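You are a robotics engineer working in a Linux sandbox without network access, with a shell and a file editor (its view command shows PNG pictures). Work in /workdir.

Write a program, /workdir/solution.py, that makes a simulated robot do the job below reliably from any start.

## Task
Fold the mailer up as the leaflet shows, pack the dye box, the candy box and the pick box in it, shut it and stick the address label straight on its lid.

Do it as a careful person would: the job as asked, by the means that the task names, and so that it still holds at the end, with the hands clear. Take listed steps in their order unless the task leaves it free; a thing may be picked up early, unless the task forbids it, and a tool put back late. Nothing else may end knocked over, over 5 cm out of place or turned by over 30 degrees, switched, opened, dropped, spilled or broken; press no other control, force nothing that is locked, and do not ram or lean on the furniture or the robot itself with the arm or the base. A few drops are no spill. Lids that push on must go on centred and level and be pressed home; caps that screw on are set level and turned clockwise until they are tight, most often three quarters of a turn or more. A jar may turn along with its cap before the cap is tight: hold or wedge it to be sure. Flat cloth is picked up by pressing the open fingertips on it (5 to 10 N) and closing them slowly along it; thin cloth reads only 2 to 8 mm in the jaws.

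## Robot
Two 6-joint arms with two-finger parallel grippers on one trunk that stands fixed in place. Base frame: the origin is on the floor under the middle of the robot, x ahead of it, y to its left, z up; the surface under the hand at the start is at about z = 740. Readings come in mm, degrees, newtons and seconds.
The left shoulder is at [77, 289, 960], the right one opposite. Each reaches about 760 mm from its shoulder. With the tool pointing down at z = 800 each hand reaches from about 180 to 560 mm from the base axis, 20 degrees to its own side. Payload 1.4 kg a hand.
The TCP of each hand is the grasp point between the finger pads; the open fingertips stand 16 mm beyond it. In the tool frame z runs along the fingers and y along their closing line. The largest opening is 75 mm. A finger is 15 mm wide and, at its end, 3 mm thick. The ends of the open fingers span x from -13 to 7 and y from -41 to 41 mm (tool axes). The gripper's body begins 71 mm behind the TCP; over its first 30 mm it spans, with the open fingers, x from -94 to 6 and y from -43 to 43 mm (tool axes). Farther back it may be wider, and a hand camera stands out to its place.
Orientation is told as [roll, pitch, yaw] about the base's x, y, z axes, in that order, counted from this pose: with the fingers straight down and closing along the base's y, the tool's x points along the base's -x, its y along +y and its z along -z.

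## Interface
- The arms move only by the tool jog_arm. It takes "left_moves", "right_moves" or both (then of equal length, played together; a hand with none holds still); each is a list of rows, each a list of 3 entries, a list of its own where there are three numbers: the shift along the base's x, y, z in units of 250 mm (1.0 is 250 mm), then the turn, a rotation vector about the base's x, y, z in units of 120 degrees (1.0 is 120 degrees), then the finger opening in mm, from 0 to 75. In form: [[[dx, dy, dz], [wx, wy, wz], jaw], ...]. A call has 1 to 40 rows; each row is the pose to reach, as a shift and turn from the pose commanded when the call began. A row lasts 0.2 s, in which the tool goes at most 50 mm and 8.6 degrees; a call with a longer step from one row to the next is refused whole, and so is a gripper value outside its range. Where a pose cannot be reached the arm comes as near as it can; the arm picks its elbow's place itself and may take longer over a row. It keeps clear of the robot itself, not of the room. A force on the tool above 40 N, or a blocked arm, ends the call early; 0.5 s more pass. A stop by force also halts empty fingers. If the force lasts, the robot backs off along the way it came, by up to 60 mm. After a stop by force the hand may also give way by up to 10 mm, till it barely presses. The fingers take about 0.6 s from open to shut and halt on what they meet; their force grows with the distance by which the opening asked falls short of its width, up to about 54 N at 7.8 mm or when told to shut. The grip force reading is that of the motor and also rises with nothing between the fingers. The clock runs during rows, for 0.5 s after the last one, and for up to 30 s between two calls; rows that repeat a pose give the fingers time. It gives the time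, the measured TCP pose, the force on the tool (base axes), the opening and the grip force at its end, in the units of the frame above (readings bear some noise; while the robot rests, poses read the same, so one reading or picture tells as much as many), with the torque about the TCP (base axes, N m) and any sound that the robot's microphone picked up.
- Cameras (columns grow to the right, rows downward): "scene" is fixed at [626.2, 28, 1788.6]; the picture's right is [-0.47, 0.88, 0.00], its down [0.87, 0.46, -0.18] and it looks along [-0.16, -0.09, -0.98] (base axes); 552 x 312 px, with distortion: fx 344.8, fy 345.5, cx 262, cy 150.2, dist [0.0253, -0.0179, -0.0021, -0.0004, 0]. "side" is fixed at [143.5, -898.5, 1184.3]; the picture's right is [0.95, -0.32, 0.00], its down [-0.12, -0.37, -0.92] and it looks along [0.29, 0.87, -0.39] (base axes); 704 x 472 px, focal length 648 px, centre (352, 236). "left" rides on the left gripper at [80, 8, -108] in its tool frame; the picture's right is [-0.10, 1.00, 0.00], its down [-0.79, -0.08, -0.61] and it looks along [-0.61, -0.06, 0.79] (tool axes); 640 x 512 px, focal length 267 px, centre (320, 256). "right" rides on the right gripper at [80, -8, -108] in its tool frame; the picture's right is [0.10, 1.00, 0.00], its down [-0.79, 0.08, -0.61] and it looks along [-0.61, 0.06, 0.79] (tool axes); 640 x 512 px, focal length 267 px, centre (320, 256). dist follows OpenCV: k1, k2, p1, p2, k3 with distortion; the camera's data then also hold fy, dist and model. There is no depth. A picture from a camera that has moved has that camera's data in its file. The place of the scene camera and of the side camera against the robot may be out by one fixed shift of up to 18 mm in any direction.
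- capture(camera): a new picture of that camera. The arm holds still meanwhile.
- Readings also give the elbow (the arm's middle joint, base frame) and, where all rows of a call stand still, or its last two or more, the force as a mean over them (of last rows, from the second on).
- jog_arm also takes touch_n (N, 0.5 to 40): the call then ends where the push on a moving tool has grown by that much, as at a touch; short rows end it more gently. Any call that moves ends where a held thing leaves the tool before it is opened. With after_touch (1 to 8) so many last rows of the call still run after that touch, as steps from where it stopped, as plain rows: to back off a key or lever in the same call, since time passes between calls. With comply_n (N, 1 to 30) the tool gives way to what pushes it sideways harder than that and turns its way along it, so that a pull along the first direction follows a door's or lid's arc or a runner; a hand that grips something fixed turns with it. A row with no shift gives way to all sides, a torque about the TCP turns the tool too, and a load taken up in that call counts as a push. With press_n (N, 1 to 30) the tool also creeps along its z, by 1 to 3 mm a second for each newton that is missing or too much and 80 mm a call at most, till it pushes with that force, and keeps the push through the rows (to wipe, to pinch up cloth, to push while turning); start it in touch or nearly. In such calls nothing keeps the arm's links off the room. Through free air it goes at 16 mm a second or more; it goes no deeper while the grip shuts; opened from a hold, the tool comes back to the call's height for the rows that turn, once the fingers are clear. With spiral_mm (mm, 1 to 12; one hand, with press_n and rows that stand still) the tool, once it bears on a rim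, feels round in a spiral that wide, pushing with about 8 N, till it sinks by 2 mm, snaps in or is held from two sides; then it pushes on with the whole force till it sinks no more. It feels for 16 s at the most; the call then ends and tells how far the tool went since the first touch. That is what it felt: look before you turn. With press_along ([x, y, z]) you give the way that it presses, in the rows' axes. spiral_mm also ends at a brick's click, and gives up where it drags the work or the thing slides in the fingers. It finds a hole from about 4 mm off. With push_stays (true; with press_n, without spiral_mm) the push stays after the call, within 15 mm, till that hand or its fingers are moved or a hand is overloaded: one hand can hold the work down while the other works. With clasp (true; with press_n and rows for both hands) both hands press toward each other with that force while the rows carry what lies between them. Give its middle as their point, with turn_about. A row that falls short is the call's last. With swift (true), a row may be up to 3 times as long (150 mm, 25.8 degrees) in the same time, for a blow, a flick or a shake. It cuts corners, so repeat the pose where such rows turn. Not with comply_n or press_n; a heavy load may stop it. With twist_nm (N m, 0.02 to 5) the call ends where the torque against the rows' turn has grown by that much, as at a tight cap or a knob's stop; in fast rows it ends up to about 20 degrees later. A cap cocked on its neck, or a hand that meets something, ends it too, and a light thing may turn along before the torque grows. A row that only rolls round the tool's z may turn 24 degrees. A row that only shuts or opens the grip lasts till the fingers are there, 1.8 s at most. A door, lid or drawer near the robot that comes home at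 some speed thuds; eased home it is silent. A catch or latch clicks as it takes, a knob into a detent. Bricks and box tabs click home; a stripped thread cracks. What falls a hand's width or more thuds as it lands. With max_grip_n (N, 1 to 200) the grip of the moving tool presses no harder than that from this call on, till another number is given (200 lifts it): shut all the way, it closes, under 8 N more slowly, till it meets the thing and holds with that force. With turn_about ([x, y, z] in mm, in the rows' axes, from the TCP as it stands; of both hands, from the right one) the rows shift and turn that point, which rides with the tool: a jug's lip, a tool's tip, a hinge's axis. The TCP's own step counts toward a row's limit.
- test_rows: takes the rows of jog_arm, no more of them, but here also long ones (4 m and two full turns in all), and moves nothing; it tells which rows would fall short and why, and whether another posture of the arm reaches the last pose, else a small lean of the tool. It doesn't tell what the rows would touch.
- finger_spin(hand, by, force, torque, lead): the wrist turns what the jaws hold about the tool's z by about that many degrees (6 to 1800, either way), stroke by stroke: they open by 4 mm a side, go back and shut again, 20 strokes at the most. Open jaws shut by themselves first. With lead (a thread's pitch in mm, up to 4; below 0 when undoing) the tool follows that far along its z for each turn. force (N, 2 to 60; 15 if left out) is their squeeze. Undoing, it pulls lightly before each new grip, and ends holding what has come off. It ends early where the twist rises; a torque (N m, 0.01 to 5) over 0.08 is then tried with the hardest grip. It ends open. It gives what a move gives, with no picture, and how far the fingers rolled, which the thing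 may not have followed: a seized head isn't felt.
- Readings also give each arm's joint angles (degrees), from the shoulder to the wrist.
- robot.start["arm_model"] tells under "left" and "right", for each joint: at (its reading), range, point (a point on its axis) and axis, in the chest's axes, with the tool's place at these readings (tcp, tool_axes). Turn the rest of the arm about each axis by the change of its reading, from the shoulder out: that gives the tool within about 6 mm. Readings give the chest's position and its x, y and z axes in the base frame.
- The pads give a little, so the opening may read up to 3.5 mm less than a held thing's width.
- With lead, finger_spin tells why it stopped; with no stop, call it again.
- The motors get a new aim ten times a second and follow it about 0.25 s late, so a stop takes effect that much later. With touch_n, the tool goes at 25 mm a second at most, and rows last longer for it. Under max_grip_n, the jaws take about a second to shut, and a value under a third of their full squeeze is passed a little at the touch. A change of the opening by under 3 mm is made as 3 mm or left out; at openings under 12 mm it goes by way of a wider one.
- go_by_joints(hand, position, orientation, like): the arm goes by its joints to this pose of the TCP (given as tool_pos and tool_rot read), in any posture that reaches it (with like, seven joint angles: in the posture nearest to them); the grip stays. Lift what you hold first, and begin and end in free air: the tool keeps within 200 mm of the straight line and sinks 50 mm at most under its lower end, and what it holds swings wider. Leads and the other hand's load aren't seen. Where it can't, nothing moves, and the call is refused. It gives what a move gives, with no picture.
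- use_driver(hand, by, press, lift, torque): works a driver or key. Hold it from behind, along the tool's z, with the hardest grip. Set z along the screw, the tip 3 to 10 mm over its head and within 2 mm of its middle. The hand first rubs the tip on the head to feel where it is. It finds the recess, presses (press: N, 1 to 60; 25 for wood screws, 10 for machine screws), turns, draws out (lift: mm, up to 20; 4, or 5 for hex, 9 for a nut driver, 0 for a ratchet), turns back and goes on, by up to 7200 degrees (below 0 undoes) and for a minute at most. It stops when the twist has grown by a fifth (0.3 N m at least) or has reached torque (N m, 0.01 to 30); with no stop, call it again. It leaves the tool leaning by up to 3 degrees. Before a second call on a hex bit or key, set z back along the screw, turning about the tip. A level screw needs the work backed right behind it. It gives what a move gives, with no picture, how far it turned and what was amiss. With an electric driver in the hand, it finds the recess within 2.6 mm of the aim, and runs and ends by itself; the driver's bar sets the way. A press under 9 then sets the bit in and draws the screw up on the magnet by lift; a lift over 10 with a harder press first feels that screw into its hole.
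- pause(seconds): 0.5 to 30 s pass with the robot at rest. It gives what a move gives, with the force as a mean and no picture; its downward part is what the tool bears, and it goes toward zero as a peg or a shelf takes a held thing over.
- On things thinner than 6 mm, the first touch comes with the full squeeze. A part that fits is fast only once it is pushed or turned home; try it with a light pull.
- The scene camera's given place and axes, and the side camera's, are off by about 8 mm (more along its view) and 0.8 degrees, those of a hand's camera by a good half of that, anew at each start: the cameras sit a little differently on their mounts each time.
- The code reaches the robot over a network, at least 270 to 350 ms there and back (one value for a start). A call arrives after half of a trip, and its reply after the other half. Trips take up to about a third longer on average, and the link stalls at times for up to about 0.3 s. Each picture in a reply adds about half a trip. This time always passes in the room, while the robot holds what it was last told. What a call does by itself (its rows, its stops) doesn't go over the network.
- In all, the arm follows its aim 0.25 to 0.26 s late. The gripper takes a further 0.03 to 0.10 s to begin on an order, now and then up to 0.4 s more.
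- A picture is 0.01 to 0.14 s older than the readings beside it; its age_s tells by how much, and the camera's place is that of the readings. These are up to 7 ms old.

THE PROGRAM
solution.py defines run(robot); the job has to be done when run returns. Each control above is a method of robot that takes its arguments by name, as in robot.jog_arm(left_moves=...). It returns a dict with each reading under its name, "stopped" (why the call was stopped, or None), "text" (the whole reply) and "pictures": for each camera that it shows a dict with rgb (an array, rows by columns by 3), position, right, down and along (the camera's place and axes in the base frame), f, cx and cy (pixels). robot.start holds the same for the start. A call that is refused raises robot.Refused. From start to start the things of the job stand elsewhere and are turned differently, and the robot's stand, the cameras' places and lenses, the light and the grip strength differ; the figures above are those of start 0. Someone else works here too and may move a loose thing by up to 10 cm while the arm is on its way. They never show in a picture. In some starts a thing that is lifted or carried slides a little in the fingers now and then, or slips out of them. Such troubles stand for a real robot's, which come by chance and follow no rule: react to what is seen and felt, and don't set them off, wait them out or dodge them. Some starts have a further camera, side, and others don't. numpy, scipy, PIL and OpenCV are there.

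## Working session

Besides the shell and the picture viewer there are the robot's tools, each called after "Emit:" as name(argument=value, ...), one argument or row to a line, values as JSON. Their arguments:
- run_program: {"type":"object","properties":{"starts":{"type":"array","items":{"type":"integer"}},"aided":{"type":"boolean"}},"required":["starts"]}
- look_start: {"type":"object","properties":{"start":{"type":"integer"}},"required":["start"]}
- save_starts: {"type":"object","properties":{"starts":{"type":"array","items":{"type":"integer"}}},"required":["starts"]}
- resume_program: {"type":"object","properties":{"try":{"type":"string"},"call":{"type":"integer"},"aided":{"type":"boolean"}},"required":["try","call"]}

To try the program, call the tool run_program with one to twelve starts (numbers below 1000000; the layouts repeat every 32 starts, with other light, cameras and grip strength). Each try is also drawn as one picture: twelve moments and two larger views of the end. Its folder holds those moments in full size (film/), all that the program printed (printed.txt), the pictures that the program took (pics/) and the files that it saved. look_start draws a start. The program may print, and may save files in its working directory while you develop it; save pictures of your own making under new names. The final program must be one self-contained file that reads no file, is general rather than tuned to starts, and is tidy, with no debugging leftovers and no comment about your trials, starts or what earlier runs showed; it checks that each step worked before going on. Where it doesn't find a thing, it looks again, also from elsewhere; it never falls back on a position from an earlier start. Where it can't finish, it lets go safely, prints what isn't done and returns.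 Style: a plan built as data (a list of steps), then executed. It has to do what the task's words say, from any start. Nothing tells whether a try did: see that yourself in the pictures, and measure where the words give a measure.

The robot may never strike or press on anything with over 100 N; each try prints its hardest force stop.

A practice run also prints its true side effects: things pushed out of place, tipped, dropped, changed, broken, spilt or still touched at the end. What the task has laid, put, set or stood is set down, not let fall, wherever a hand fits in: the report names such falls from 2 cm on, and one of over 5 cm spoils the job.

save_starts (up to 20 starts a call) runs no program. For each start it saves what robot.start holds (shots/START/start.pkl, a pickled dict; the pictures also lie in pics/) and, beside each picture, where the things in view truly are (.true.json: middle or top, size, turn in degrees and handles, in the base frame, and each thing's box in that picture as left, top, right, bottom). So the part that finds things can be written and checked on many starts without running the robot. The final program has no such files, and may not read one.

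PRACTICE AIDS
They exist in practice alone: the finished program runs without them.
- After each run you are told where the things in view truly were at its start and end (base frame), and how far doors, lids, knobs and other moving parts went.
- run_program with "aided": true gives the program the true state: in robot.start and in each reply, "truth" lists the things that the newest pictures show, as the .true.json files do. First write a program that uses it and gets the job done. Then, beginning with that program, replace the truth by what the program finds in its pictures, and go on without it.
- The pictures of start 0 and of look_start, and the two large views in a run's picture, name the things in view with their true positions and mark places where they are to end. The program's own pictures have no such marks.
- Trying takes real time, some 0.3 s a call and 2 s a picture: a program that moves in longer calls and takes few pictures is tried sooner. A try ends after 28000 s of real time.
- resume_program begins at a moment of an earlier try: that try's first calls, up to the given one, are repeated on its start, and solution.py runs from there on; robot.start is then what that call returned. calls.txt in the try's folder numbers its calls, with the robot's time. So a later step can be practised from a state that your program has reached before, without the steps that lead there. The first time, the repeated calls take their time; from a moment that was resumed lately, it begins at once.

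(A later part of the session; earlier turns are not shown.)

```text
truly, at the start (base frame, mm): mailer middle [320.0, -88.0, 741.0], turned -102.0 degrees; dye box middle [570.0, 247.0, 748.0], turned -51.0 degrees; mailer inside top [324.0, -89.0, 743.0], turned -102.0 degrees; candy box middle [506.0, 139.0, 748.0], turned 84.0 degrees; pick box middle [473.0, -372.0, 748.0], turned -20.0 degrees; address label middle [575.0, -322.0, 815.0], turned -87.0 degrees; fresh egg middle [268.0, 418.0, 772.0], turned -90.0 degrees; fresh egg middle [340.0, 418.0, 772.0], turned -90.0 degrees; fresh egg middle [268.0, 480.0, 772.0], turned -90.0 degrees; fresh egg middle [268.0, 356.0, 772.0], turned -90.0 degrees; fresh egg middle [340.0, 480.0, 772.0], turned -90.0 degrees; fresh egg middle [340.0, 356.0, 772.0], turned -90.0 degrees; pulp tray middle [304.0, 418.0, 749.0], turned -90.0 degrees; rack handle middle [257.0, 555.0, 762.0], turned -90.0 degrees; water beaker middle [382.0, 538.0, 773.0], turned -90.0 degrees; cooker lid middle [487.0, 428.0, 778.0], turned -88.0 degrees
truly, at the end (base frame, mm): mailer middle [320.0, -88.0, 741.0], turned -102.0 degrees; dye box middle [570.0, 247.0, 748.0], turned -51.0 degrees; mailer inside top [324.0, -89.0, 743.0], turned -102.0 degrees; candy box middle [506.0, 139.0, 748.0], turned 84.0 degrees; pick box middle [473.0, -372.0, 748.0], turned -20.0 degrees; address label middle [575.0, -322.0, 815.0], turned -87.0 degrees; fresh egg middle [340.0, 356.0, 772.0], turned -90.0 degrees; fresh egg middle [268.0, 356.0, 772.0], turned -90.0 degrees; fresh egg middle [340.0, 418.0, 772.0], turned -90.0 degrees; fresh egg middle [268.0, 418.0, 772.0], turned -90.0 degrees; pulp tray middle [304.0, 418.0, 749.0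], turned -90.0 degrees; mailer right inner wall middle [274.0, -297.0, 741.0], turned to 0.0 degrees (shut 90.0, open 0.0); fresh egg middle [340.0, 480.0, 772.0], turned -90.0 degrees; mailer right wall top middle [282.0, -260.0, 741.0], turned to 0.0 degrees (shut 90.0, open 0.0); fresh egg middle [268.0, 480.0, 772.0], turned -90.0 degrees; mailer right back ear middle [383.0, -231.0, 741.0], turned to 0.0 degrees (shut 90.0, open 0.0)
truly, parts that move: mailer left inner wall turns from 90 (shut) to 0 (open) degrees: 0 at the start, 0 to 0 on the way, 0 at the end; mailer right inner wall turns from 90 (shut) to 0 (open) degrees: 0 at the start, 0 to 0 on the way, 0 at the end; mailer right wall top turns from 90 (shut) to 0 (open) degrees: 0 at the start, 0 to 0 on the way, 0 at the end; mailer right back ear turns from 90 (shut) to 0 (open) degrees: 0 at the start, 0 to 0 on the way, 0 at the end; mailer right lid wing turns from 90 (shut) to 0 (open) degrees: 0 at the start, 0 to 0 on the way, 0 at the end; mailer right outer wall turns from 90 (shut) to 0 (open) degrees: -0 at the start, -0 to -0 on the way, -0 at the end; mailer left outer wall turns from 90 (shut) to 0 (open) degrees: -0 at the start, -0 to -0 on the way, -0 at the end; mailer left front ear turns from 90 (shut) to 0 (open) degrees: -0 at the start, -0 to -0 on the way, -0 at the end
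Could not look round: the boxes and the label are not all to be found
   n 47 ['survey:1206']
0 survey n101 t165 M 309,-88,-102 d-11,-0,-0 
end M 309,-88,-102 d-11,-0,-0  real 203

start 39: the program ran to its end; ended at 88 s after 51 calls; force stops 0; side effects: none; picture: runs/133_start39/film.png
truly, at the start (base frame, mm): mailer middle [313.0, -97.0, 741.0], turned -90.0 degrees; dye box middle [461.0, 221.0, 748.0], turned 178.0 degrees; mailer inside top [317.0, -97.0, 743.0], turned -90.0 degrees; candy box middle [470.0, 99.0, 748.0], turned -95.0 degrees; pick box middle [462.0, -398.0, 748.0], turned -116.0 degrees; address label middle [569.0, -409.0, 815.0], turned -86.0 degrees; fresh egg middle [268.0, 430.0, 772.0], turned -90.0 degrees; fresh egg middle [268.0, 368.0, 772.0], turned -90.0 degrees; fresh egg middle [340.0, 430.0, 772.0], turned -90.0 degrees; fresh egg middle [340.0, 368.0, 772.0], turned -90.0 degrees; fresh egg middle [268.0, 306.0, 772.0], turned -90.0 degrees; pulp tray middle [304.0, 368.0, 749.0], turned -90.0 degrees; fresh egg middle [340.0, 306.0, 772.0], turned -90.0 degrees; rack handle middle [257.0, 505.0, 762.0], turned -90.0 degrees; water beaker middle [382.0, 488.0, 773.0], turned -90.0 degrees; cooker lid middle [487.0, 378.0, 778.0], turned -88.0 degrees
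truly, at the end (base frame, mm): mailer middle [313.0, -97.0, 741.0], turned -90.0 degrees; dye box middle [461.0, 221.0, 748.0], turned 178.0 degrees; mailer inside top [317.0, -97.0, 743.0], turned -90.0 degrees; candy box middle [470.0, 99.0, 748.0], turned -95.0 degrees; pick box middle [462.0, -398.0, 748.0], turned -116.0 degrees; address label middle [569.0, -409.0, 815.0], turned -86.0 degrees; fresh egg middle [340.0, 368.0, 772.0], turned -90.0 degrees; fresh egg middle [340.0, 306.0, 772.0], turned -90.0 degrees; fresh egg middle [268.0, 368.0, 772.0], turned -90.0 degrees; fresh egg middle [268.0, 306.0, 772.0], turned -90.0 degrees; fresh egg middle [340.0, 430.0, 772.0], turned -90.0 degrees; pulp tray middle [304.0, 368.0, 749.0], turned -90.0 degrees; fresh egg middle [268.0, 430.0, 772.0], turned -90.0 degrees; mailer right inner wall middle [311.0, -311.0, 741.0], turned to 0.0 degrees (shut 90.0, open 0.0); mailer right wall top middle [312.0, -273.0, 741.0], turned to 0.0 degrees (shut 90.0, open 0.0); mailer right outer wall middle [312.0, -235.0, 741.0], turned to -0.0 degrees (shut 90.0, open 0.0)
truly, parts that move: mailer left inner wall turns from 90 (shut) to 0 (open) degrees: 0 at the start, 0 to 0 on the way, 0 at the end; mailer right inner wall turns from 90 (shut) to 0 (open) degrees: 0 at the start, 0 to 0 on the way, 0 at the end; mailer right wall top turns from 90 (shut) to 0 (open) degrees: 0 at the start, 0 to 0 on the way, 0 at the end; mailer right outer wall turns from 90 (shut) to 0 (open) degrees: -0 at the start, -0 to -0 on the way, -0 at the end; mailer right back ear turns from 90 (shut) to 0 (open) degrees: 0 at the start, 0 to 0 on the way, 0 at the end; mailer right lid wing turns from 90 (shut) to 0 (open) degrees: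 0 at the start, 0 to 0 on the way, 0 at the end; mailer left outer wall turns from 90 (shut) to 0 (open) degrees: -0 at the start, -0 to -0 on the way, -0 at the end; mailer left wall top turns from 90 (shut) to 0 (open) degrees: 0 at the start, 0 to 0 on the way, 0 at the end
0 survey n49 t82 M 308,-92,-90 d-5,5,0 
end M 308,-92,-90 d-5,5,0  real 112

start 40: the program ran to its end; ended at 89 s after 53 calls; force stops 0; side effects: none; picture: runs/133_start40/film.png
truly, at the start (base frame, mm): mailer middle [321.0, -42.0, 741.0], turned -112.0 degrees; dye box middle [275.0, 214.0, 748.0], turned 9.0 degrees; mailer inside top [325.0, -43.0, 743.0], turned -112.0 degrees; candy box middle [523.0, 136.0, 748.0], turned 75.0 degrees; pick box middle [423.0, -359.0, 748.0], turned 168.0 degrees; address label middle [535.0, -357.0, 815.0], turned -112.0 degrees; mailer right back ear middle [361.0, -193.0, 741.0], turned to 0.0 degrees (shut 90.0, open 0.0); mailer front wall middle [234.0, -7.0, 741.0], turned to 0.0 degrees (shut 90.0, open 0.0); mailer left front ear middle [281.0, 110.0, 741.0], turned to -0.0 degrees (shut 90.0, open 0.0); mailer right lid wing middle [451.0, -220.0, 741.0], turned to 0.0 degrees (shut 90.0, open 0.0); mailer left outer wall middle [372.0, 87.0, 741.0], turned to -0.0 degrees (shut 90.0, open 0.0); mailer right wall top middle [256.0, -206.0, 741.0], turned to 0.0 degrees (shut 90.0, open 0.0); mailer right outer wall middle [270.0, -171.0, 741.0], turned to -0.0 degrees (shut 90.0, open 0.0); mailer right inner wall middle [242.0, -241.0, 741.0], turned to 0.0 degrees (shut 90.0, open 0.0); mailer left wall top middle [386.0, 123.0, 741.0], turned to 0.0 degrees (shut 90.0, open 0.0); mailer back wall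 middle [409.0, -76.0, 741.0], turned to -0.0 degrees (shut 90.0, open 0.0)
truly, at the end (base frame, mm): mailer middle [321.0, -42.0, 741.0], turned -112.0 degrees; dye box middle [275.0, 214.0, 748.0], turned 9.0 degrees; mailer inside top [325.0, -43.0, 743.0], turned -112.0 degrees; candy box middle [523.0, 136.0, 748.0], turned 75.0 degrees; pick box middle [423.0, -359.0, 748.0], turned 168.0 degrees; address label middle [535.0, -357.0, 815.0], turned -112.0 degrees; fresh egg middle [340.0, 368.0, 772.0], turned -90.0 degrees; fresh egg middle [340.0, 306.0, 772.0], turned -90.0 degrees; fresh egg middle [268.0, 368.0, 772.0], turned -90.0 degrees; fresh egg middle [268.0, 306.0, 772.0], turned -90.0 degrees; fresh egg middle [340.0, 430.0, 772.0], turned -90.0 degrees; pulp tray middle [304.0, 368.0, 749.0], turned -90.0 degrees; fresh egg middle [268.0, 430.0, 772.0], turned -90.0 degrees; cooker lid middle [487.0, 378.0, 778.0], turned -88.0 degrees; mailer right inner wall middle [242.0, -241.0, 741.0], turned to 0.0 degrees (shut 90.0, open 0.0); rack handle middle [257.0, 505.0, 762.0], turned -90.0 degrees
truly, parts that move: mailer right back ear turns from 90 (shut) to 0 (open) degrees: 0 at the start, 0 to 0 on the way, 0 at the end; mailer front wall turns from 90 (shut) to 0 (open) degrees: 0 at the start, 0 to 0 on the way, 0 at the end; mailer left front ear turns from 90 (shut) to 0 (open) degrees: -0 at the start, -0 to -0 on the way, -0 at the end; mailer right lid wing turns from 90 (shut) to 0 (open) degrees: 0 at the start, 0 to 0 on the way, 0 at the end; mailer left outer wall turns from 90 (shut) to 0 (open) degrees: -0 at the start, -0 to -0 on the way, -0 at the end; mailer right wall top turns from 90 (shut) to 0 (open) degrees: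 0 at the start, 0 to 0 on the way, 0 at the end; mailer right outer wall turns from 90 (shut) to 0 (open) degrees: -0 at the start, -0 to -0 on the way, -0 at the end; mailer right inner wall turns from 90 (shut) to 0 (open) degrees: 0 at the start, 0 to 0 on the way, 0 at the end
0 survey n51 t83 M 328,-40,-111 d7,2,1 
end M 328,-40,-111 d7,2,1  real 111

start 42: the program ran to its end; ended at 84 s after 49 calls; force stops 0; side effects: none; picture: runs/133_start42/film.png
truly, at the start (base frame, mm): mailer middle [358.0, -62.0, 741.0], turned -99.0 degrees; dye box middle [394.0, 256.0, 748.0], turned -81.0 degrees; mailer inside top [362.0, -63.0, 743.0], turned -99.0 degrees; candy box middle [494.0, 225.0, 748.0], turned 2.0 degrees; pick box middle [413.0, -400.0, 748.0], turned 53.0 degrees; address label middle [598.0, -321.0, 815.0], turned -117.0 degrees; mailer left front ear middle [287.0, 78.0, 741.0], turned to -0.0 degrees (shut 90.0, open 0.0); mailer front wall middle [266.0, -47.0, 741.0], turned to 0.0 degrees (shut 90.0, open 0.0); mailer left outer wall middle [381.0, 74.0, 741.0], turned to -0.0 degrees (shut 90.0, open 0.0); mailer left wall top middle [387.0, 112.0, 741.0], turned to 0.0 degrees (shut 90.0, open 0.0); mailer left inner wall middle [393.0, 149.0, 741.0], turned to 0.0 degrees (shut 90.0, open 0.0); mailer right wall top middle [329.0, -237.0, 741.0], turned to 0.0 degrees (shut 90.0, open 0.0); mailer right inner wall middle [323.0, -274.0, 741.0], turned to 0.0 degrees (shut 90.0, open 0.0); mailer right outer wall middle [335.0, -199.0, 741.0], turned to -0.0 degrees (shut 90.0, open 0.0); mailer left back ear middle [470.0, 47.0, 741.0], turned to 0.0 degrees (shut 90.0, open 0.0); mailer right front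 ear middle [246.0, -172.0, 741.0], turned to -0.0 degrees (shut 90.0, open 0.0)
truly, at the end (base frame, mm): mailer middle [358.0, -62.0, 741.0], turned -99.0 degrees; dye box middle [394.0, 256.0, 748.0], turned -81.0 degrees; mailer inside top [362.0, -63.0, 743.0], turned -99.0 degrees; candy box middle [494.0, 225.0, 748.0], turned 2.0 degrees; pick box middle [413.0, -400.0, 748.0], turned 53.0 degrees; address label middle [598.0, -321.0, 815.0], turned -117.0 degrees; fresh egg middle [318.0, 356.0, 772.0], turned -90.0 degrees; fresh egg middle [390.0, 356.0, 772.0], turned -90.0 degrees; fresh egg middle [318.0, 418.0, 772.0], turned -90.0 degrees; fresh egg middle [390.0, 418.0, 772.0], turned -90.0 degrees; pulp tray middle [354.0, 418.0, 749.0], turned -90.0 degrees; mailer right inner wall middle [323.0, -274.0, 741.0], turned to 0.0 degrees (shut 90.0, open 0.0); fresh egg middle [318.0, 480.0, 772.0], turned -90.0 degrees; mailer right wall top middle [329.0, -237.0, 741.0], turned to 0.0 degrees (shut 90.0, open 0.0); fresh egg middle [390.0, 480.0, 772.0], turned -90.0 degrees; mailer right outer wall middle [335.0, -199.0, 741.0], turned to -0.0 degrees (shut 90.0, open 0.0)
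truly, parts that move: mailer left front ear turns from 90 (shut) to 0 (open) degrees: -0 at the start, -0 to -0 on the way, -0 at the end; mailer front wall turns from 90 (shut) to 0 (open) degrees: 0 at the start, 0 to 0 on the way, 0 at the end; mailer left outer wall turns from 90 (shut) to 0 (open) degrees: -0 at the start, -0 to -0 on the way, -0 at the end; mailer left wall top turns from 90 (shut) to 0 (open) degrees: 0 at the start, 0 to 0 on the way, 0 at the end; mailer left inner wall turns from 90 (shut) to 0 (open) degrees: 0 at the start, 0 to 0 on the way, 0 at the end; mailer right wall top turns from 90 (shut) to 0 (open) degrees: 0 at the start, 0 to 0 on the way, 0 at the end; mailer right inner wall turns from 90 (shut) to 0 (open) degrees: 0 at the start, 0 to 0 on the way, 0 at the end; mailer right outer wall turns from 90 (shut) to 0 (open) degrees: -0 at the start, -0 to -0 on the way, -0 at the end
0 survey n47 t77 M 353,-64,-100 d-5,-2,-1 
end M 353,-64,-100 d-5,-2,-1  real 105

start 43: the program ran to its end; ended at 79 s after 47 calls; force stops 0; side effects: none; picture: runs/133_start43/film.png
truly, at the start (base frame, mm): mailer middle [370.0, -152.0, 741.0], turned -73.0 degrees; dye box middle [285.0, 148.0, 748.0], turned -68.0 degrees; mailer inside top [374.0, -151.0, 743.0], turned -73.0 degrees; candy box middle [459.0, 101.0, 748.0], turned -118.0 degrees; pick box middle [292.0, -436.0, 748.0], turned 4.0 degrees; address label middle [571.0, -407.0, 815.0], turned -78.0 degrees; mailer left wall top middle [318.0, 17.0, 741.0], turned to 0.0 degrees (shut 90.0, open 0.0); mailer left inner wall middle [307.0, 53.0, 741.0], turned to 0.0 degrees (shut 90.0, open 0.0); mailer left outer wall middle [329.0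, -20.0, 741.0], turned to -0.0 degrees (shut 90.0, open 0.0); mailer left front ear middle [244.0, -59.0, 741.0], turned to -0.0 degrees (shut 90.0, open 0.0); mailer right front ear middle [319.0, -300.0, 741.0], turned to -0.0 degrees (shut 90.0, open 0.0); mailer front wall middle [281.0, -180.0, 741.0], turned to 0.0 degrees (shut 90.0, open 0.0); mailer right outer wall middle [411.0, -284.0, 741.0], turned to -0.0 degrees (shut 90.0, open 0.0); mailer left back ear middle [421.0, -4.0, 741.0], turned to 0.0 degrees (shut 90.0, open 0.0); mailer right wall top middle [423.0, -321.0, 741.0], turned to 0.0 degrees (shut 90.0, open 0.0); mailer right inner wall middle [434.0, -357.0, 741.0], turned to 0.0 degrees (shut 90.0, open 0.0)
truly, at the end (base frame, mm): mailer middle [370.0, -152.0, 741.0], turned -73.0 degrees; dye box middle [285.0, 148.0, 748.0], turned -68.0 degrees; mailer inside top [374.0, -151.0, 743.0], turned -73.0 degrees; candy box middle [459.0, 101.0, 748.0], turned -118.0 degrees; pick box middle [292.0, -436.0, 748.0], turned 4.0 degrees; address label middle [571.0, -407.0, 815.0], turned -78.0 degrees; fresh egg middle [340.0, 319.0, 772.0], turned -90.0 degrees; fresh egg middle [340.0, 381.0, 772.0], turned -90.0 degrees; fresh egg middle [268.0, 319.0, 772.0], turned -90.0 degrees; fresh egg middle [268.0, 381.0, 772.0], turned -90.0 degrees; fresh egg middle [340.0, 257.0, 772.0], turned -90.0 degrees; pulp tray middle [304.0, 319.0, 749.0], turned -90.0 degrees; fresh egg middle [268.0, 257.0, 772.0], turned -90.0 degrees; water beaker middle [382.0, 438.0, 773.0], turned -90.0 degrees; mailer right front ear middle [319.0, -300.0, 741.0], turned to -0.0 degrees (shut 90.0, open 0.0); rack handle middle [257.0, 456.0, 762.0], turned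 -90.0 degrees
truly, parts that move: mailer left wall top turns from 90 (shut) to 0 (open) degrees: 0 at the start, 0 to 0 on the way, 0 at the end; mailer left inner wall turns from 90 (shut) to 0 (open) degrees: 0 at the start, 0 to 0 on the way, 0 at the end; mailer left outer wall turns from 90 (shut) to 0 (open) degrees: -0 at the start, -0 to -0 on the way, -0 at the end; mailer left front ear turns from 90 (shut) to 0 (open) degrees: -0 at the start, -0 to -0 on the way, -0 at the end; mailer right front ear turns from 90 (shut) to 0 (open) degrees: -0 at the start, -0 to -0 on the way, -0 at the end; mailer front wall turns from 90 (shut) to 0 (open) degrees: 0 at the start, 0 to 0 on the way, 0 at the end; mailer right outer wall turns from 90 (shut) to 0 (open) degrees: -0 at the start, -0 to -0 on the way, -0 at the end; mailer left back ear turns from 90 (shut) to 0 (open) degrees: 0 at the start, 0 to 0 on the way, 0 at the end
0 survey n45 t74 M 370,-151,-73 d0,1,0 
end M 370,-151,-73 d0,1,0  real 99

start 44: the program ran to its end; ended at 86 s after 53 calls; force stops 0; side effects: none; picture: runs/133_start44/film.png
truly, at the start (base frame, mm): mailer middle [309.0, -67.0, 741.0], turned -104.0 degrees; dye box middle [260.0, 243.0, 748.0], turned 75.0 degrees; mailer inside top [313.0, -68.0, 743.0], turned -104.0 degrees; candy box middle [500.0, 174.0, 748.0], turned 101.0 degrees; pick box middle [354.0, -398.0, 748.0], turned -79.0 degrees; address label middle [518.0, -306.0, 815.0], turned -90.0 degrees; mailer right back ear middle [368.0, -212.0, 741.0], turned to 0.0 degrees (shut 90.0, open 0.0); mailer right lid wing middle [461.0, -227.0, 741.0], turned to 0.0 degrees (shut 90.0, open 0.0); mailer right wall top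 middle [266.0, -238.0, 741.0], turned to 0.0 degrees (shut 90.0, open 0.0); mailer left front ear middle [250.0, 78.0, 741.0], turned to -0.0 degrees (shut 90.0, open 0.0); mailer right inner wall middle [257.0, -275.0, 741.0], turned to 0.0 degrees (shut 90.0, open 0.0); mailer right outer wall middle [276.0, -201.0, 741.0], turned to -0.0 degrees (shut 90.0, open 0.0); label feeder middle [554.0, -306.0, 777.0], turned -90.0 degrees; mailer left outer wall middle [343.0, 67.0, 741.0], turned to -0.0 degrees (shut 90.0, open 0.0); mailer front wall middle [219.0, -44.0, 741.0], turned to 0.0 degrees (shut 90.0, open 0.0); mailer left wall top middle [353.0, 105.0, 741.0], turned to 0.0 degrees (shut 90.0, open 0.0)
truly, at the end (base frame, mm): mailer middle [309.0, -67.0, 741.0], turned -104.0 degrees; dye box middle [260.0, 243.0, 748.0], turned 75.0 degrees; mailer inside top [313.0, -68.0, 743.0], turned -104.0 degrees; candy box middle [500.0, 174.0, 748.0], turned 101.0 degrees; pick box middle [354.0, -398.0, 748.0], turned -79.0 degrees; address label middle [518.0, -306.0, 815.0], turned -90.0 degrees; fresh egg middle [290.0, 356.0, 772.0], turned -90.0 degrees; fresh egg middle [290.0, 418.0, 772.0], turned -90.0 degrees; fresh egg middle [218.0, 356.0, 772.0], turned -90.0 degrees; cooker lid middle [437.0, 428.0, 778.0], turned -88.0 degrees; fresh egg middle [218.0, 418.0, 772.0], turned -90.0 degrees; mailer right inner wall middle [257.0, -275.0, 741.0], turned to 0.0 degrees (shut 90.0, open 0.0); fresh egg middle [290.0, 480.0, 772.0], turned -90.0 degrees; pulp tray middle [254.0, 418.0, 749.0], turned -90.0 degrees; mailer right wall top middle [266.0, -238.0, 741.0], turned to 0.0 degrees (shut 90.0, open 0.0); mailer right back ear middle [368.0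, -212.0, 741.0], turned to 0.0 degrees (shut 90.0, open 0.0)
truly, parts that move: mailer right back ear turns from 90 (shut) to 0 (open) degrees: 0 at the start, 0 to 0 on the way, 0 at the end; mailer right lid wing turns from 90 (shut) to 0 (open) degrees: 0 at the start, 0 to 0 on the way, 0 at the end; mailer right wall top turns from 90 (shut) to 0 (open) degrees: 0 at the start, 0 to 0 on the way, 0 at the end; mailer left front ear turns from 90 (shut) to 0 (open) degrees: -0 at the start, -0 to -0 on the way, -0 at the end; mailer right inner wall turns from 90 (shut) to 0 (open) degrees: 0 at the start, 0 to 0 on the way, 0 at the end; mailer right outer wall turns from 90 (shut) to 0 (open) degrees: -0 at the start, -0 to -0 on the way, -0 at the end; mailer left outer wall turns from 90 (shut) to 0 (open) degrees: -0 at the start, -0 to -0 on the way, -0 at the end; mailer front wall turns from 90 (shut) to 0 (open) degrees: 0 at the start, 0 to 0 on the way, 0 at the end
0 survey n51 t80 M 311,-70,-104 d2,-3,-0 
end M 311,-70,-104 d2,-3,-0  real 111

start 45: the program ran to its end; ended at 88 s after 53 calls; force stops 0; side effects: none; picture: runs/133_start45/film.png
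truly, at the start (base frame, mm): mailer middle [318.0, -29.0, 741.0], turned -107.0 degrees; dye box middle [301.0, 263.0, 748.0], turned -6.0 degrees; mailer inside top [322.0, -30.0, 743.0], turned -107.0 degrees; candy box middle [534.0, 268.0, 748.0], turned -99.0 degrees; pick box middle [375.0, -296.0, 748.0], turned -152.0 degrees; address label middle [583.0, -328.0, 815.0], turned -71.0 degrees; mailer left front ear middle [265.0, 119.0, 741.0], turned to -0.0 degrees (shut 90.0, open 0.0); mailer right outer wall middle [278.0, -162.0, 741.0], turned to -0.0 degrees (shut 90.0, open 0.0); mailer left outer wall middle [357.0, 104.0, 741.0], turned to -0.0 degrees (shut 90.0, open 0.0); mailer left wall top middle [368.0, 141.0, 741.0], turned to 0.0 degrees (shut 90.0, open 0.0); mailer left inner wall middle [379.0, 177.0, 741.0], turned to 0.0 degrees (shut 90.0, open 0.0); mailer right back ear middle [371.0, -176.0, 741.0], turned to 0.0 degrees (shut 90.0, open 0.0); mailer right wall top middle [268.0, -198.0, 741.0], turned to 0.0 degrees (shut 90.0, open 0.0); mailer right front ear middle [193.0, -124.0, 741.0], turned to -0.0 degrees (shut 90.0, open 0.0); mailer back wall middle [408.0, -56.0, 741.0], turned to -0.0 degrees (shut 90.0, open 0.0); mailer right inner wall middle [257.0, -235.0, 741.0], turned to 0.0 degrees (shut 90.0, open 0.0)
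truly, at the end (base frame, mm): mailer middle [318.0, -29.0, 741.0], turned -107.0 degrees; dye box middle [301.0, 263.0, 748.0], turned -6.0 degrees; mailer inside top [322.0, -30.0, 743.0], turned -107.0 degrees; candy box middle [534.0, 268.0, 748.0], turned -99.0 degrees; pick box middle [375.0, -296.0, 748.0], turned -152.0 degrees; address label middle [583.0, -328.0, 815.0], turned -71.0 degrees; fresh egg middle [340.0, 406.0, 772.0], turned -90.0 degrees; fresh egg middle [268.0, 406.0, 772.0], turned -90.0 degrees; fresh egg middle [268.0, 468.0, 772.0], turned -90.0 degrees; pulp tray middle [304.0, 468.0, 749.0], turned -90.0 degrees; mailer right inner wall middle [257.0, -235.0, 741.0], turned to 0.0 degrees (shut 90.0, open 0.0); mailer right wall top middle [268.0, -198.0, 741.0], turned to 0.0 degrees (shut 90.0, open 0.0); mailer right back ear middle [371.0, -176.0, 741.0], turned to 0.0 degrees (shut 90.0, open 0.0); mailer left inner wall middle [379.0, 177.0, 741.0], turned to 0.0 degrees (shut 90.0, open 0.0); cooker lid middle [487.0, 478.0, 778.0], turned -88.0 degrees; mailer right outer wall middle [278.0, -162.0, 741.0], turned to -0.0 degrees (shut 90.0, open 0.0)
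truly, parts that move: mailer left front ear turns from 90 (shut) to 0 (open) degrees: -0 at the start, -0 to -0 on the way, -0 at the end; mailer right outer wall turns from 90 (shut) to 0 (open) degrees: -0 at the start, -0 to -0 on the way, -0 at the end; mailer left outer wall turns from 90 (shut) to 0 (open) degrees: -0 at the start, -0 to -0 on the way, -0 at the end; mailer left wall top turns from 90 (shut) to 0 (open) degrees: 0 at the start, 0 to 0 on the way, 0 at the end; mailer left inner wall turns from 90 (shut) to 0 (open) degrees: 0 at the start, 0 to 0 on the way, 0 at the end; mailer right back ear turns from 90 (shut) to 0 (open) degrees: 0 at the start, 0 to 0 on the way, 0 at the end; mailer right wall top turns from 90 (shut) to 0 (open) degrees: 0 at the start, 0 to 0 on the way, 0 at the end; mailer right front ear turns from 90 (shut) to 0 (open) degrees: -0 at the start, -0 to -0 on the way, -0 at the end
0 survey n51 t82 M 323,-28,-106 d5,1,1 
end M 323,-28,-106 d5,1,1  real 110

start 46: the program ran to its end; ended at 81 s after 47 calls; force stops 0; side effects: none; picture: runs/133_start46/film.png
truly, at the start (base frame, mm): mailer middle [476.0, -186.0, 741.0], turned 14.0 degrees; dye box middle [282.0, 76.0, 748.0], turned -79.0 degrees; mailer inside top [475.0, -182.0, 743.0], turned 14.0 degrees; candy box middle [692.0, 82.0, 748.0], turned 125.0 degrees; pick box middle [341.0, -442.0, 748.0], turned 95.0 degrees; address label middle [537.0, -398.0, 815.0], turned -88.0 degrees; mailer left lid wing middle [318.0, -32.0, 741.0], turned to 0.0 degrees (shut 90.0, open 0.0); mailer left back ear middle [331.0, -125.0, 741.0], turned to 0.0 degrees (shut 90.0, open 0.0); mailer tuck flap middle [412.0, 82.0,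 741.0], turned to -0.0 degrees (shut 90.0, open 0.0); mailer lid middle [432.0, -4.0, 741.0], turned to -0.0 degrees (shut 90.0, open 0.0); mailer back wall middle [454.0, -94.0, 741.0], turned to -0.0 degrees (shut 90.0, open 0.0); mailer left outer wall middle [341.0, -218.0, 741.0], turned to -0.0 degrees (shut 90.0, open 0.0); mailer left wall top middle [304.0, -227.0, 741.0], turned to -0.0 degrees (shut 90.0, open 0.0); mailer left inner wall middle [267.0, -236.0, 741.0], turned to -0.0 degrees (shut 90.0, open 0.0); mailer right lid wing middle [547.0, 23.0, 741.0], turned to 0.0 degrees (shut 90.0, open 0.0); fresh egg middle [318.0, 306.0, 772.0], turned -90.0 degrees
truly, at the end (base frame, mm): mailer middle [476.0, -186.0, 741.0], turned 14.0 degrees; dye box middle [282.0, 76.0, 748.0], turned -79.0 degrees; mailer inside top [475.0, -182.0, 743.0], turned 14.0 degrees; candy box middle [692.0, 82.0, 748.0], turned 125.0 degrees; pick box middle [341.0, -442.0, 748.0], turned 95.0 degrees; address label middle [537.0, -398.0, 815.0], turned -88.0 degrees; fresh egg middle [318.0, 368.0, 772.0], turned -90.0 degrees; fresh egg middle [318.0, 306.0, 772.0], turned -90.0 degrees; fresh egg middle [390.0, 368.0, 772.0], turned -90.0 degrees; fresh egg middle [390.0, 306.0, 772.0], turned -90.0 degrees; fresh egg middle [318.0, 430.0, 772.0], turned -90.0 degrees; pulp tray middle [354.0, 368.0, 749.0], turned -90.0 degrees; fresh egg middle [390.0, 430.0, 772.0], turned -90.0 degrees; mailer left front ear middle [375.0, -305.0, 741.0], turned to -0.0 degrees (shut 90.0, open 0.0); mailer left wall top middle [304.0, -227.0, 741.0], turned to -0.0 degrees (shut 90.0, open 0.0); mailer left outer wall middle [341.0, -218.0, 741.0], turned to -0.0 degrees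 (shut 90.0, open 0.0)
truly, parts that move: mailer left lid wing turns from 90 (shut) to 0 (open) degrees: 0 at the start, 0 to 0 on the way, 0 at the end; mailer left back ear turns from 90 (shut) to 0 (open) degrees: 0 at the start, 0 to 0 on the way, 0 at the end; mailer tuck flap turns from 90 (shut) to 0 (open) degrees: -0 at the start, -0 to -0 on the way, -0 at the end; mailer lid turns from 90 (shut) to 0 (open) degrees: -0 at the start, -0 to -0 on the way, -0 at the end; mailer back wall turns from 90 (shut) to 0 (open) degrees: -0 at the start, -0 to -0 on the way, -0 at the end; mailer left outer wall turns from 90 (shut) to 0 (open) degrees: -0 at the start, -0 to -0 on the way, -0 at the end; mailer left wall top turns from 90 (shut) to 0 (open) degrees: -0 at the start, -0 to -0 on the way, -0 at the end; mailer left inner wall turns from 90 (shut) to 0 (open) degrees: -0 at the start, -0 to -0 on the way, -0 at the end
0 survey n45 t76 M 476,-180,14 d0,6,-0 
end M 476,-180,14 d0,6,-0  real 101

start 48: the program ran to its end; ended at 78 s after 45 calls; force stops 0; side effects: none; picture: runs/133_start48/film.png
truly, at the start (base frame, mm): mailer middle [433.0, -197.0, 741.0], turned -97.0 degrees; dye box middle [414.0, 158.0, 748.0], turned -140.0 degrees; mailer inside top [437.0, -197.0, 743.0], turned -97.0 degrees; candy box middle [656.0, 109.0, 748.0], turned -68.0 degrees; pick box middle [399.0, -512.0, 748.0], turned 164.0 degrees; address label middle [681.0, -429.0, 815.0], turned -86.0 degrees; mailer left front ear middle [358.0, -60.0, 741.0], turned to -0.0 degrees (shut 90.0, open 0.0); mailer front wall middle [340.0, -185.0, 741.0], turned to 0.0 degrees (shut 90.0, open 0.0); mailer right front ear middle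 [325.0, -310.0, 741.0], turned to -0.0 degrees (shut 90.0, open 0.0); mailer left inner wall middle [461.0, 16.0, 741.0], turned to 0.0 degrees (shut 90.0, open 0.0); mailer left wall top middle [456.0, -21.0, 741.0], turned to 0.0 degrees (shut 90.0, open 0.0); mailer left outer wall middle [451.0, -59.0, 741.0], turned to -0.0 degrees (shut 90.0, open 0.0); mailer right outer wall middle [416.0, -334.0, 741.0], turned to -0.0 degrees (shut 90.0, open 0.0); mailer right wall top middle [411.0, -372.0, 741.0], turned to 0.0 degrees (shut 90.0, open 0.0); fresh egg middle [368.0, 256.0, 772.0], turned -90.0 degrees; mailer right inner wall middle [406.0, -410.0, 741.0], turned to 0.0 degrees (shut 90.0, open 0.0)
truly, at the end (base frame, mm): mailer middle [433.0, -197.0, 741.0], turned -97.0 degrees; dye box middle [414.0, 158.0, 748.0], turned -140.0 degrees; mailer inside top [437.0, -197.0, 743.0], turned -97.0 degrees; candy box middle [656.0, 109.0, 748.0], turned -68.0 degrees; pick box middle [399.0, -512.0, 748.0], turned 164.0 degrees; address label middle [681.0, -429.0, 815.0], turned -86.0 degrees; fresh egg middle [368.0, 318.0, 772.0], turned -90.0 degrees; fresh egg middle [368.0, 380.0, 772.0], turned -90.0 degrees; fresh egg middle [368.0, 256.0, 772.0], turned -90.0 degrees; mailer right front ear middle [325.0, -310.0, 741.0], turned to -0.0 degrees (shut 90.0, open 0.0); fresh egg middle [440.0, 318.0, 772.0], turned -90.0 degrees; fresh egg middle [440.0, 380.0, 772.0], turned -90.0 degrees; pulp tray middle [404.0, 318.0, 749.0], turned -90.0 degrees; rack handle middle [357.0, 455.0, 762.0], turned -90.0 degrees; mailer right outer wall middle [416.0, -334.0, 741.0], turned to -0.0 degrees (shut 90.0, open 0.0); mailer right wall top middle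 [411.0, -372.0, 741.0], turned to 0.0 degrees (shut 90.0, open 0.0)
truly, parts that move: mailer left front ear turns from 90 (shut) to 0 (open) degrees: -0 at the start, -0 to -0 on the way, -0 at the end; mailer front wall turns from 90 (shut) to 0 (open) degrees: 0 at the start, 0 to 0 on the way, 0 at the end; mailer right front ear turns from 90 (shut) to 0 (open) degrees: -0 at the start, -0 to -0 on the way, -0 at the end; mailer left inner wall turns from 90 (shut) to 0 (open) degrees: 0 at the start, 0 to 0 on the way, 0 at the end; mailer left wall top turns from 90 (shut) to 0 (open) degrees: 0 at the start, 0 to 0 on the way, 0 at the end; mailer left outer wall turns from 90 (shut) to 0 (open) degrees: -0 at the start, -0 to -0 on the way, -0 at the end; mailer right outer wall turns from 90 (shut) to 0 (open) degrees: -0 at the start, -0 to -0 on the way, -0 at the end; mailer right wall top turns from 90 (shut) to 0 (open) degrees: 0 at the start, 0 to 0 on the way, 0 at the end
0 survey n43 t72 M 442,-197,-97 d9,0,-0 
end M 442,-197,-97 d9,0,-0  real 96
```

Emit:
run_program(
  starts=[49,50,52,53,54,55,56,57,58,61,62,63],
  aided=true,
)

```text
start 49: the program ran to its end; ended at 80 s after 47 calls; force stops 0; side effects: none; picture: runs/134_start49/film.png
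truly, at the start (base frame, mm): mailer middle [417.0, -70.0, 741.0], turned -64.0 degrees; dye box middle [339.0, 260.0, 748.0], turned -129.0 degrees; mailer inside top [421.0, -68.0, 743.0], turned -64.0 degrees; candy box middle [452.0, 275.0, 748.0], turned -16.0 degrees; pick box middle [337.0, -327.0, 748.0], turned -145.0 degrees; address label middle [631.0, -251.0, 815.0], turned -73.0 degrees; mailer left wall top middle [339.0, 88.0, 741.0], turned to 0.0 degrees (shut 90.0, open 0.0); mailer left outer wall middle [356.0, 54.0, 741.0], turned to -0.0 degrees (shut 90.0, open 0.0); mailer left inner wall middle [322.0, 122.0, 741.0], turned to 0.0 degrees (shut 90.0, open 0.0); mailer left front ear middle [278.0, 2.0, 741.0], turned to -0.0 degrees (shut 90.0, open 0.0); mailer front wall middle [333.0, -112.0, 741.0], turned to 0.0 degrees (shut 90.0, open 0.0); mailer left back ear middle [445.0, 84.0, 741.0], turned to 0.0 degrees (shut 90.0, open 0.0); mailer right front ear middle [390.0, -224.0, 741.0], turned to -0.0 degrees (shut 90.0, open 0.0); mailer back wall middle [502.0, -29.0, 741.0], turned to -0.0 degrees (shut 90.0, open 0.0); mailer right outer wall middle [479.0, -194.0, 741.0], turned to -0.0 degrees (shut 90.0, open 0.0); mailer left lid wing middle [532.0, 118.0, 741.0], turned to 0.0 degrees (shut 90.0, open 0.0)
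truly, at the end (base frame, mm): mailer middle [417.0, -70.0, 741.0], turned -64.0 degrees; dye box middle [339.0, 260.0, 748.0], turned -129.0 degrees; mailer inside top [421.0, -68.0, 743.0], turned -64.0 degrees; candy box middle [452.0, 275.0, 748.0], turned -16.0 degrees; pick box middle [337.0, -327.0, 748.0], turned -145.0 degrees; address label middle [631.0, -251.0, 815.0], turned -73.0 degrees; fresh egg middle [318.0, 406.0, 772.0], turned -90.0 degrees; fresh egg middle [390.0, 406.0, 772.0], turned -90.0 degrees; fresh egg middle [318.0, 468.0, 772.0], turned -90.0 degrees; fresh egg middle [390.0, 468.0, 772.0], turned -90.0 degrees; pulp tray middle [354.0, 468.0, 749.0], turned -90.0 degrees; mailer right front ear middle [390.0, -224.0, 741.0], turned to -0.0 degrees (shut 90.0, open 0.0); fresh egg middle [390.0, 530.0, 772.0], turned -90.0 degrees; mailer right inner wall middle [512.0, -263.0, 741.0], turned to 0.0 degrees (shut 90.0, open 0.0); mailer right wall top middle [496.0, -229.0, 741.0], turned to 0.0 degrees (shut 90.0, open 0.0); mailer right outer wall middle [479.0, -194.0, 741.0], turned to -0.0 degrees (shut 90.0, open 0.0)
truly, parts that move: mailer left wall top turns from 90 (shut) to 0 (open) degrees: 0 at the start, 0 to 0 on the way, 0 at the end; mailer left outer wall turns from 90 (shut) to 0 (open) degrees: -0 at the start, -0 to -0 on the way, -0 at the end; mailer left inner wall turns from 90 (shut) to 0 (open) degrees: 0 at the start, 0 to 0 on the way, 0 at the end; mailer left front ear turns from 90 (shut) to 0 (open) degrees: -0 at the start, -0 to -0 on the way, -0 at the end; mailer front wall turns from 90 (shut) to 0 (open) degrees: 0 at the start, 0 to 0 on the way, 0 at the end; mailer left back ear turns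 from 90 (shut) to 0 (open) degrees: 0 at the start, 0 to 0 on the way, 0 at the end; mailer right front ear turns from 90 (shut) to 0 (open) degrees: -0 at the start, -0 to -0 on the way, -0 at the end; mailer back wall turns from 90 (shut) to 0 (open) degrees: -0 at the start, -0 to -0 on the way, -0 at the end
0 survey n45 t74 M 421,-71,-64 d4,-1,0 
end M 421,-71,-64 d4,-1,0  real 106

start 50: the program ran to its end; ended at 88 s after 53 calls; force stops 0; side effects: none; picture: runs/134_start50/film.png
truly, at the start (base frame, mm): mailer middle [354.0, -52.0, 741.0], turned -74.0 degrees; dye box middle [370.0, 246.0, 748.0], turned -12.0 degrees; mailer inside top [357.0, -51.0, 743.0], turned -74.0 degrees; candy box middle [491.0, 242.0, 748.0], turned -127.0 degrees; pick box middle [468.0, -352.0, 748.0], turned 160.0 degrees; address label middle [573.0, -320.0, 815.0], turned -86.0 degrees; fresh egg middle [318.0, 468.0, 772.0], turned -90.0 degrees; fresh egg middle [318.0, 406.0, 772.0], turned -90.0 degrees; mailer right wall top middle [402.0, -222.0, 741.0], turned to 0.0 degrees (shut 90.0, open 0.0); mailer right front ear middle [299.0, -199.0, 741.0], turned to -0.0 degrees (shut 90.0, open 0.0); mailer right outer wall middle [392.0, -186.0, 741.0], turned to -0.0 degrees (shut 90.0, open 0.0); mailer right inner wall middle [413.0, -259.0, 741.0], turned to 0.0 degrees (shut 90.0, open 0.0); fresh egg middle [318.0, 530.0, 772.0], turned -90.0 degrees; fresh egg middle [390.0, 468.0, 772.0], turned -90.0 degrees; fresh egg middle [390.0, 406.0, 772.0], turned -90.0 degrees; pulp tray middle [354.0, 468.0, 749.0], turned -90.0 degrees
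truly, at the end (base frame, mm): mailer middle [354.0, -52.0, 741.0], turned -74.0 degrees; dye box middle [370.0, 246.0, 748.0], turned -12.0 degrees; mailer inside top [357.0, -51.0, 743.0], turned -74.0 degrees; candy box middle [491.0, 242.0, 748.0], turned -127.0 degrees; pick box middle [468.0, -352.0, 748.0], turned 160.0 degrees; address label middle [573.0, -320.0, 815.0], turned -86.0 degrees; fresh egg middle [318.0, 406.0, 772.0], turned -90.0 degrees; fresh egg middle [390.0, 406.0, 772.0], turned -90.0 degrees; fresh egg middle [318.0, 468.0, 772.0], turned -90.0 degrees; fresh egg middle [390.0, 468.0, 772.0], turned -90.0 degrees; mailer right inner wall middle [413.0, -259.0, 741.0], turned to 0.0 degrees (shut 90.0, open 0.0); pulp tray middle [354.0, 468.0, 749.0], turned -90.0 degrees; mailer right wall top middle [402.0, -222.0, 741.0], turned to 0.0 degrees (shut 90.0, open 0.0); mailer right front ear middle [299.0, -199.0, 741.0], turned to -0.0 degrees (shut 90.0, open 0.0); fresh egg middle [318.0, 530.0, 772.0], turned -90.0 degrees; mailer right outer wall middle [392.0, -186.0, 741.0], turned to -0.0 degrees (shut 90.0, open 0.0)
truly, parts that move: mailer right wall top turns from 90 (shut) to 0 (open) degrees: 0 at the start, 0 to 0 on the way, 0 at the end; mailer right front ear turns from 90 (shut) to 0 (open) degrees: -0 at the start, -0 to -0 on the way, -0 at the end; mailer right outer wall turns from 90 (shut) to 0 (open) degrees: -0 at the start, -0 to -0 on the way, -0 at the end; mailer right inner wall turns from 90 (shut) to 0 (open) degrees: 0 at the start, 0 to 0 on the way, 0 at the end; mailer right back ear turns from 90 (shut) to 0 (open) degrees: 0 at the start, 0 to 0 on the way, 0 at the end; mailer front wall turns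 from 90 (shut) to 0 (open) degrees: 0 at the start, 0 to 0 on the way, 0 at the end; mailer left inner wall turns from 90 (shut) to 0 (open) degrees: 0 at the start, 0 to 0 on the way, 0 at the end; mailer left outer wall turns from 90 (shut) to 0 (open) degrees: -0 at the start, -0 to -0 on the way, -0 at the end
0 survey n51 t82 M 353,-55,-74 d-1,-3,-0 
end M 353,-55,-74 d-1,-3,-0  real 117

start 52: the program ran to its end; ended at 87 s after 49 calls; force stops 0; side effects: none; picture: runs/134_start52/film.png
truly, at the start (base frame, mm): mailer middle [370.0, -91.0, 741.0], turned -109.0 degrees; dye box middle [326.0, 147.0, 748.0], turned -26.0 degrees; mailer inside top [374.0, -93.0, 743.0], turned -109.0 degrees; candy box middle [590.0, 70.0, 748.0], turned -169.0 degrees; pick box middle [384.0, -417.0, 748.0], turned -176.0 degrees; address label middle [651.0, -428.0, 815.0], turned -86.0 degrees; mailer left front ear middle [324.0, 58.0, 741.0], turned to -0.0 degrees (shut 90.0, open 0.0); mailer front wall middle [282.0, -61.0, 741.0], turned to 0.0 degrees (shut 90.0, open 0.0); mailer left outer wall middle [415.0, 40.0, 741.0], turned to -0.0 degrees (shut 90.0, open 0.0); mailer left wall top middle [428.0, 76.0, 741.0], turned to 0.0 degrees (shut 90.0, open 0.0); mailer right wall top middle [313.0, -258.0, 741.0], turned to 0.0 degrees (shut 90.0, open 0.0); mailer right inner wall middle [300.0, -294.0, 741.0], turned to 0.0 degrees (shut 90.0, open 0.0); mailer left inner wall middle [440.0, 112.0, 741.0], turned to 0.0 degrees (shut 90.0, open 0.0); mailer right outer wall middle [325.0, -222.0, 741.0], turned to -0.0 degrees (shut 90.0, open 0.0); mailer right front ear middle [241.0, -181.0, 741.0], turned to -0.0 degrees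 (shut 90.0, open 0.0); mailer right back ear middle [417.0, -241.0, 741.0], turned to 0.0 degrees (shut 90.0, open 0.0)
truly, at the end (base frame, mm): mailer middle [370.0, -91.0, 741.0], turned -109.0 degrees; dye box middle [326.0, 147.0, 748.0], turned -26.0 degrees; mailer inside top [374.0, -93.0, 743.0], turned -109.0 degrees; candy box middle [590.0, 70.0, 748.0], turned -169.0 degrees; pick box middle [384.0, -417.0, 748.0], turned -176.0 degrees; address label middle [651.0, -428.0, 815.0], turned -86.0 degrees; fresh egg middle [318.0, 368.0, 772.0], turned -90.0 degrees; fresh egg middle [318.0, 306.0, 772.0], turned -90.0 degrees; fresh egg middle [390.0, 368.0, 772.0], turned -90.0 degrees; fresh egg middle [390.0, 306.0, 772.0], turned -90.0 degrees; fresh egg middle [318.0, 430.0, 772.0], turned -90.0 degrees; pulp tray middle [354.0, 368.0, 749.0], turned -90.0 degrees; fresh egg middle [390.0, 430.0, 772.0], turned -90.0 degrees; mailer right inner wall middle [300.0, -294.0, 741.0], turned to 0.0 degrees (shut 90.0, open 0.0); mailer right wall top middle [313.0, -258.0, 741.0], turned to 0.0 degrees (shut 90.0, open 0.0); mailer right outer wall middle [325.0, -222.0, 741.0], turned to -0.0 degrees (shut 90.0, open 0.0)
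truly, parts that move: mailer left front ear turns from 90 (shut) to 0 (open) degrees: -0 at the start, -0 to -0 on the way, -0 at the end; mailer front wall turns from 90 (shut) to 0 (open) degrees: 0 at the start, 0 to 0 on the way, 0 at the end; mailer left outer wall turns from 90 (shut) to 0 (open) degrees: -0 at the start, -0 to -0 on the way, -0 at the end; mailer left wall top turns from 90 (shut) to 0 (open) degrees: 0 at the start, 0 to 0 on the way, 0 at the end; mailer right wall top turns from 90 (shut) to 0 (open) degrees: 0 at the start, 0 to 0 on the way, 0 at the end; mailer right inner wall turns from 90 (shut) to 0 (open) degrees: 0 at the start, 0 to 0 on the way, 0 at the end; mailer left inner wall turns from 90 (shut) to 0 (open) degrees: 0 at the start, 0 to 0 on the way, 0 at the end; mailer right outer wall turns from 90 (shut) to 0 (open) degrees: -0 at the start, -0 to -0 on the way, -0 at the end
0 survey n47 t81 M 368,-91,-109 d-2,0,-0 
end M 368,-91,-109 d-2,0,-0  real 119

start 53: the program ran to its end; ended at 185 s after 112 calls; force stops 0; side effects: none; picture: runs/134_start53/film.png
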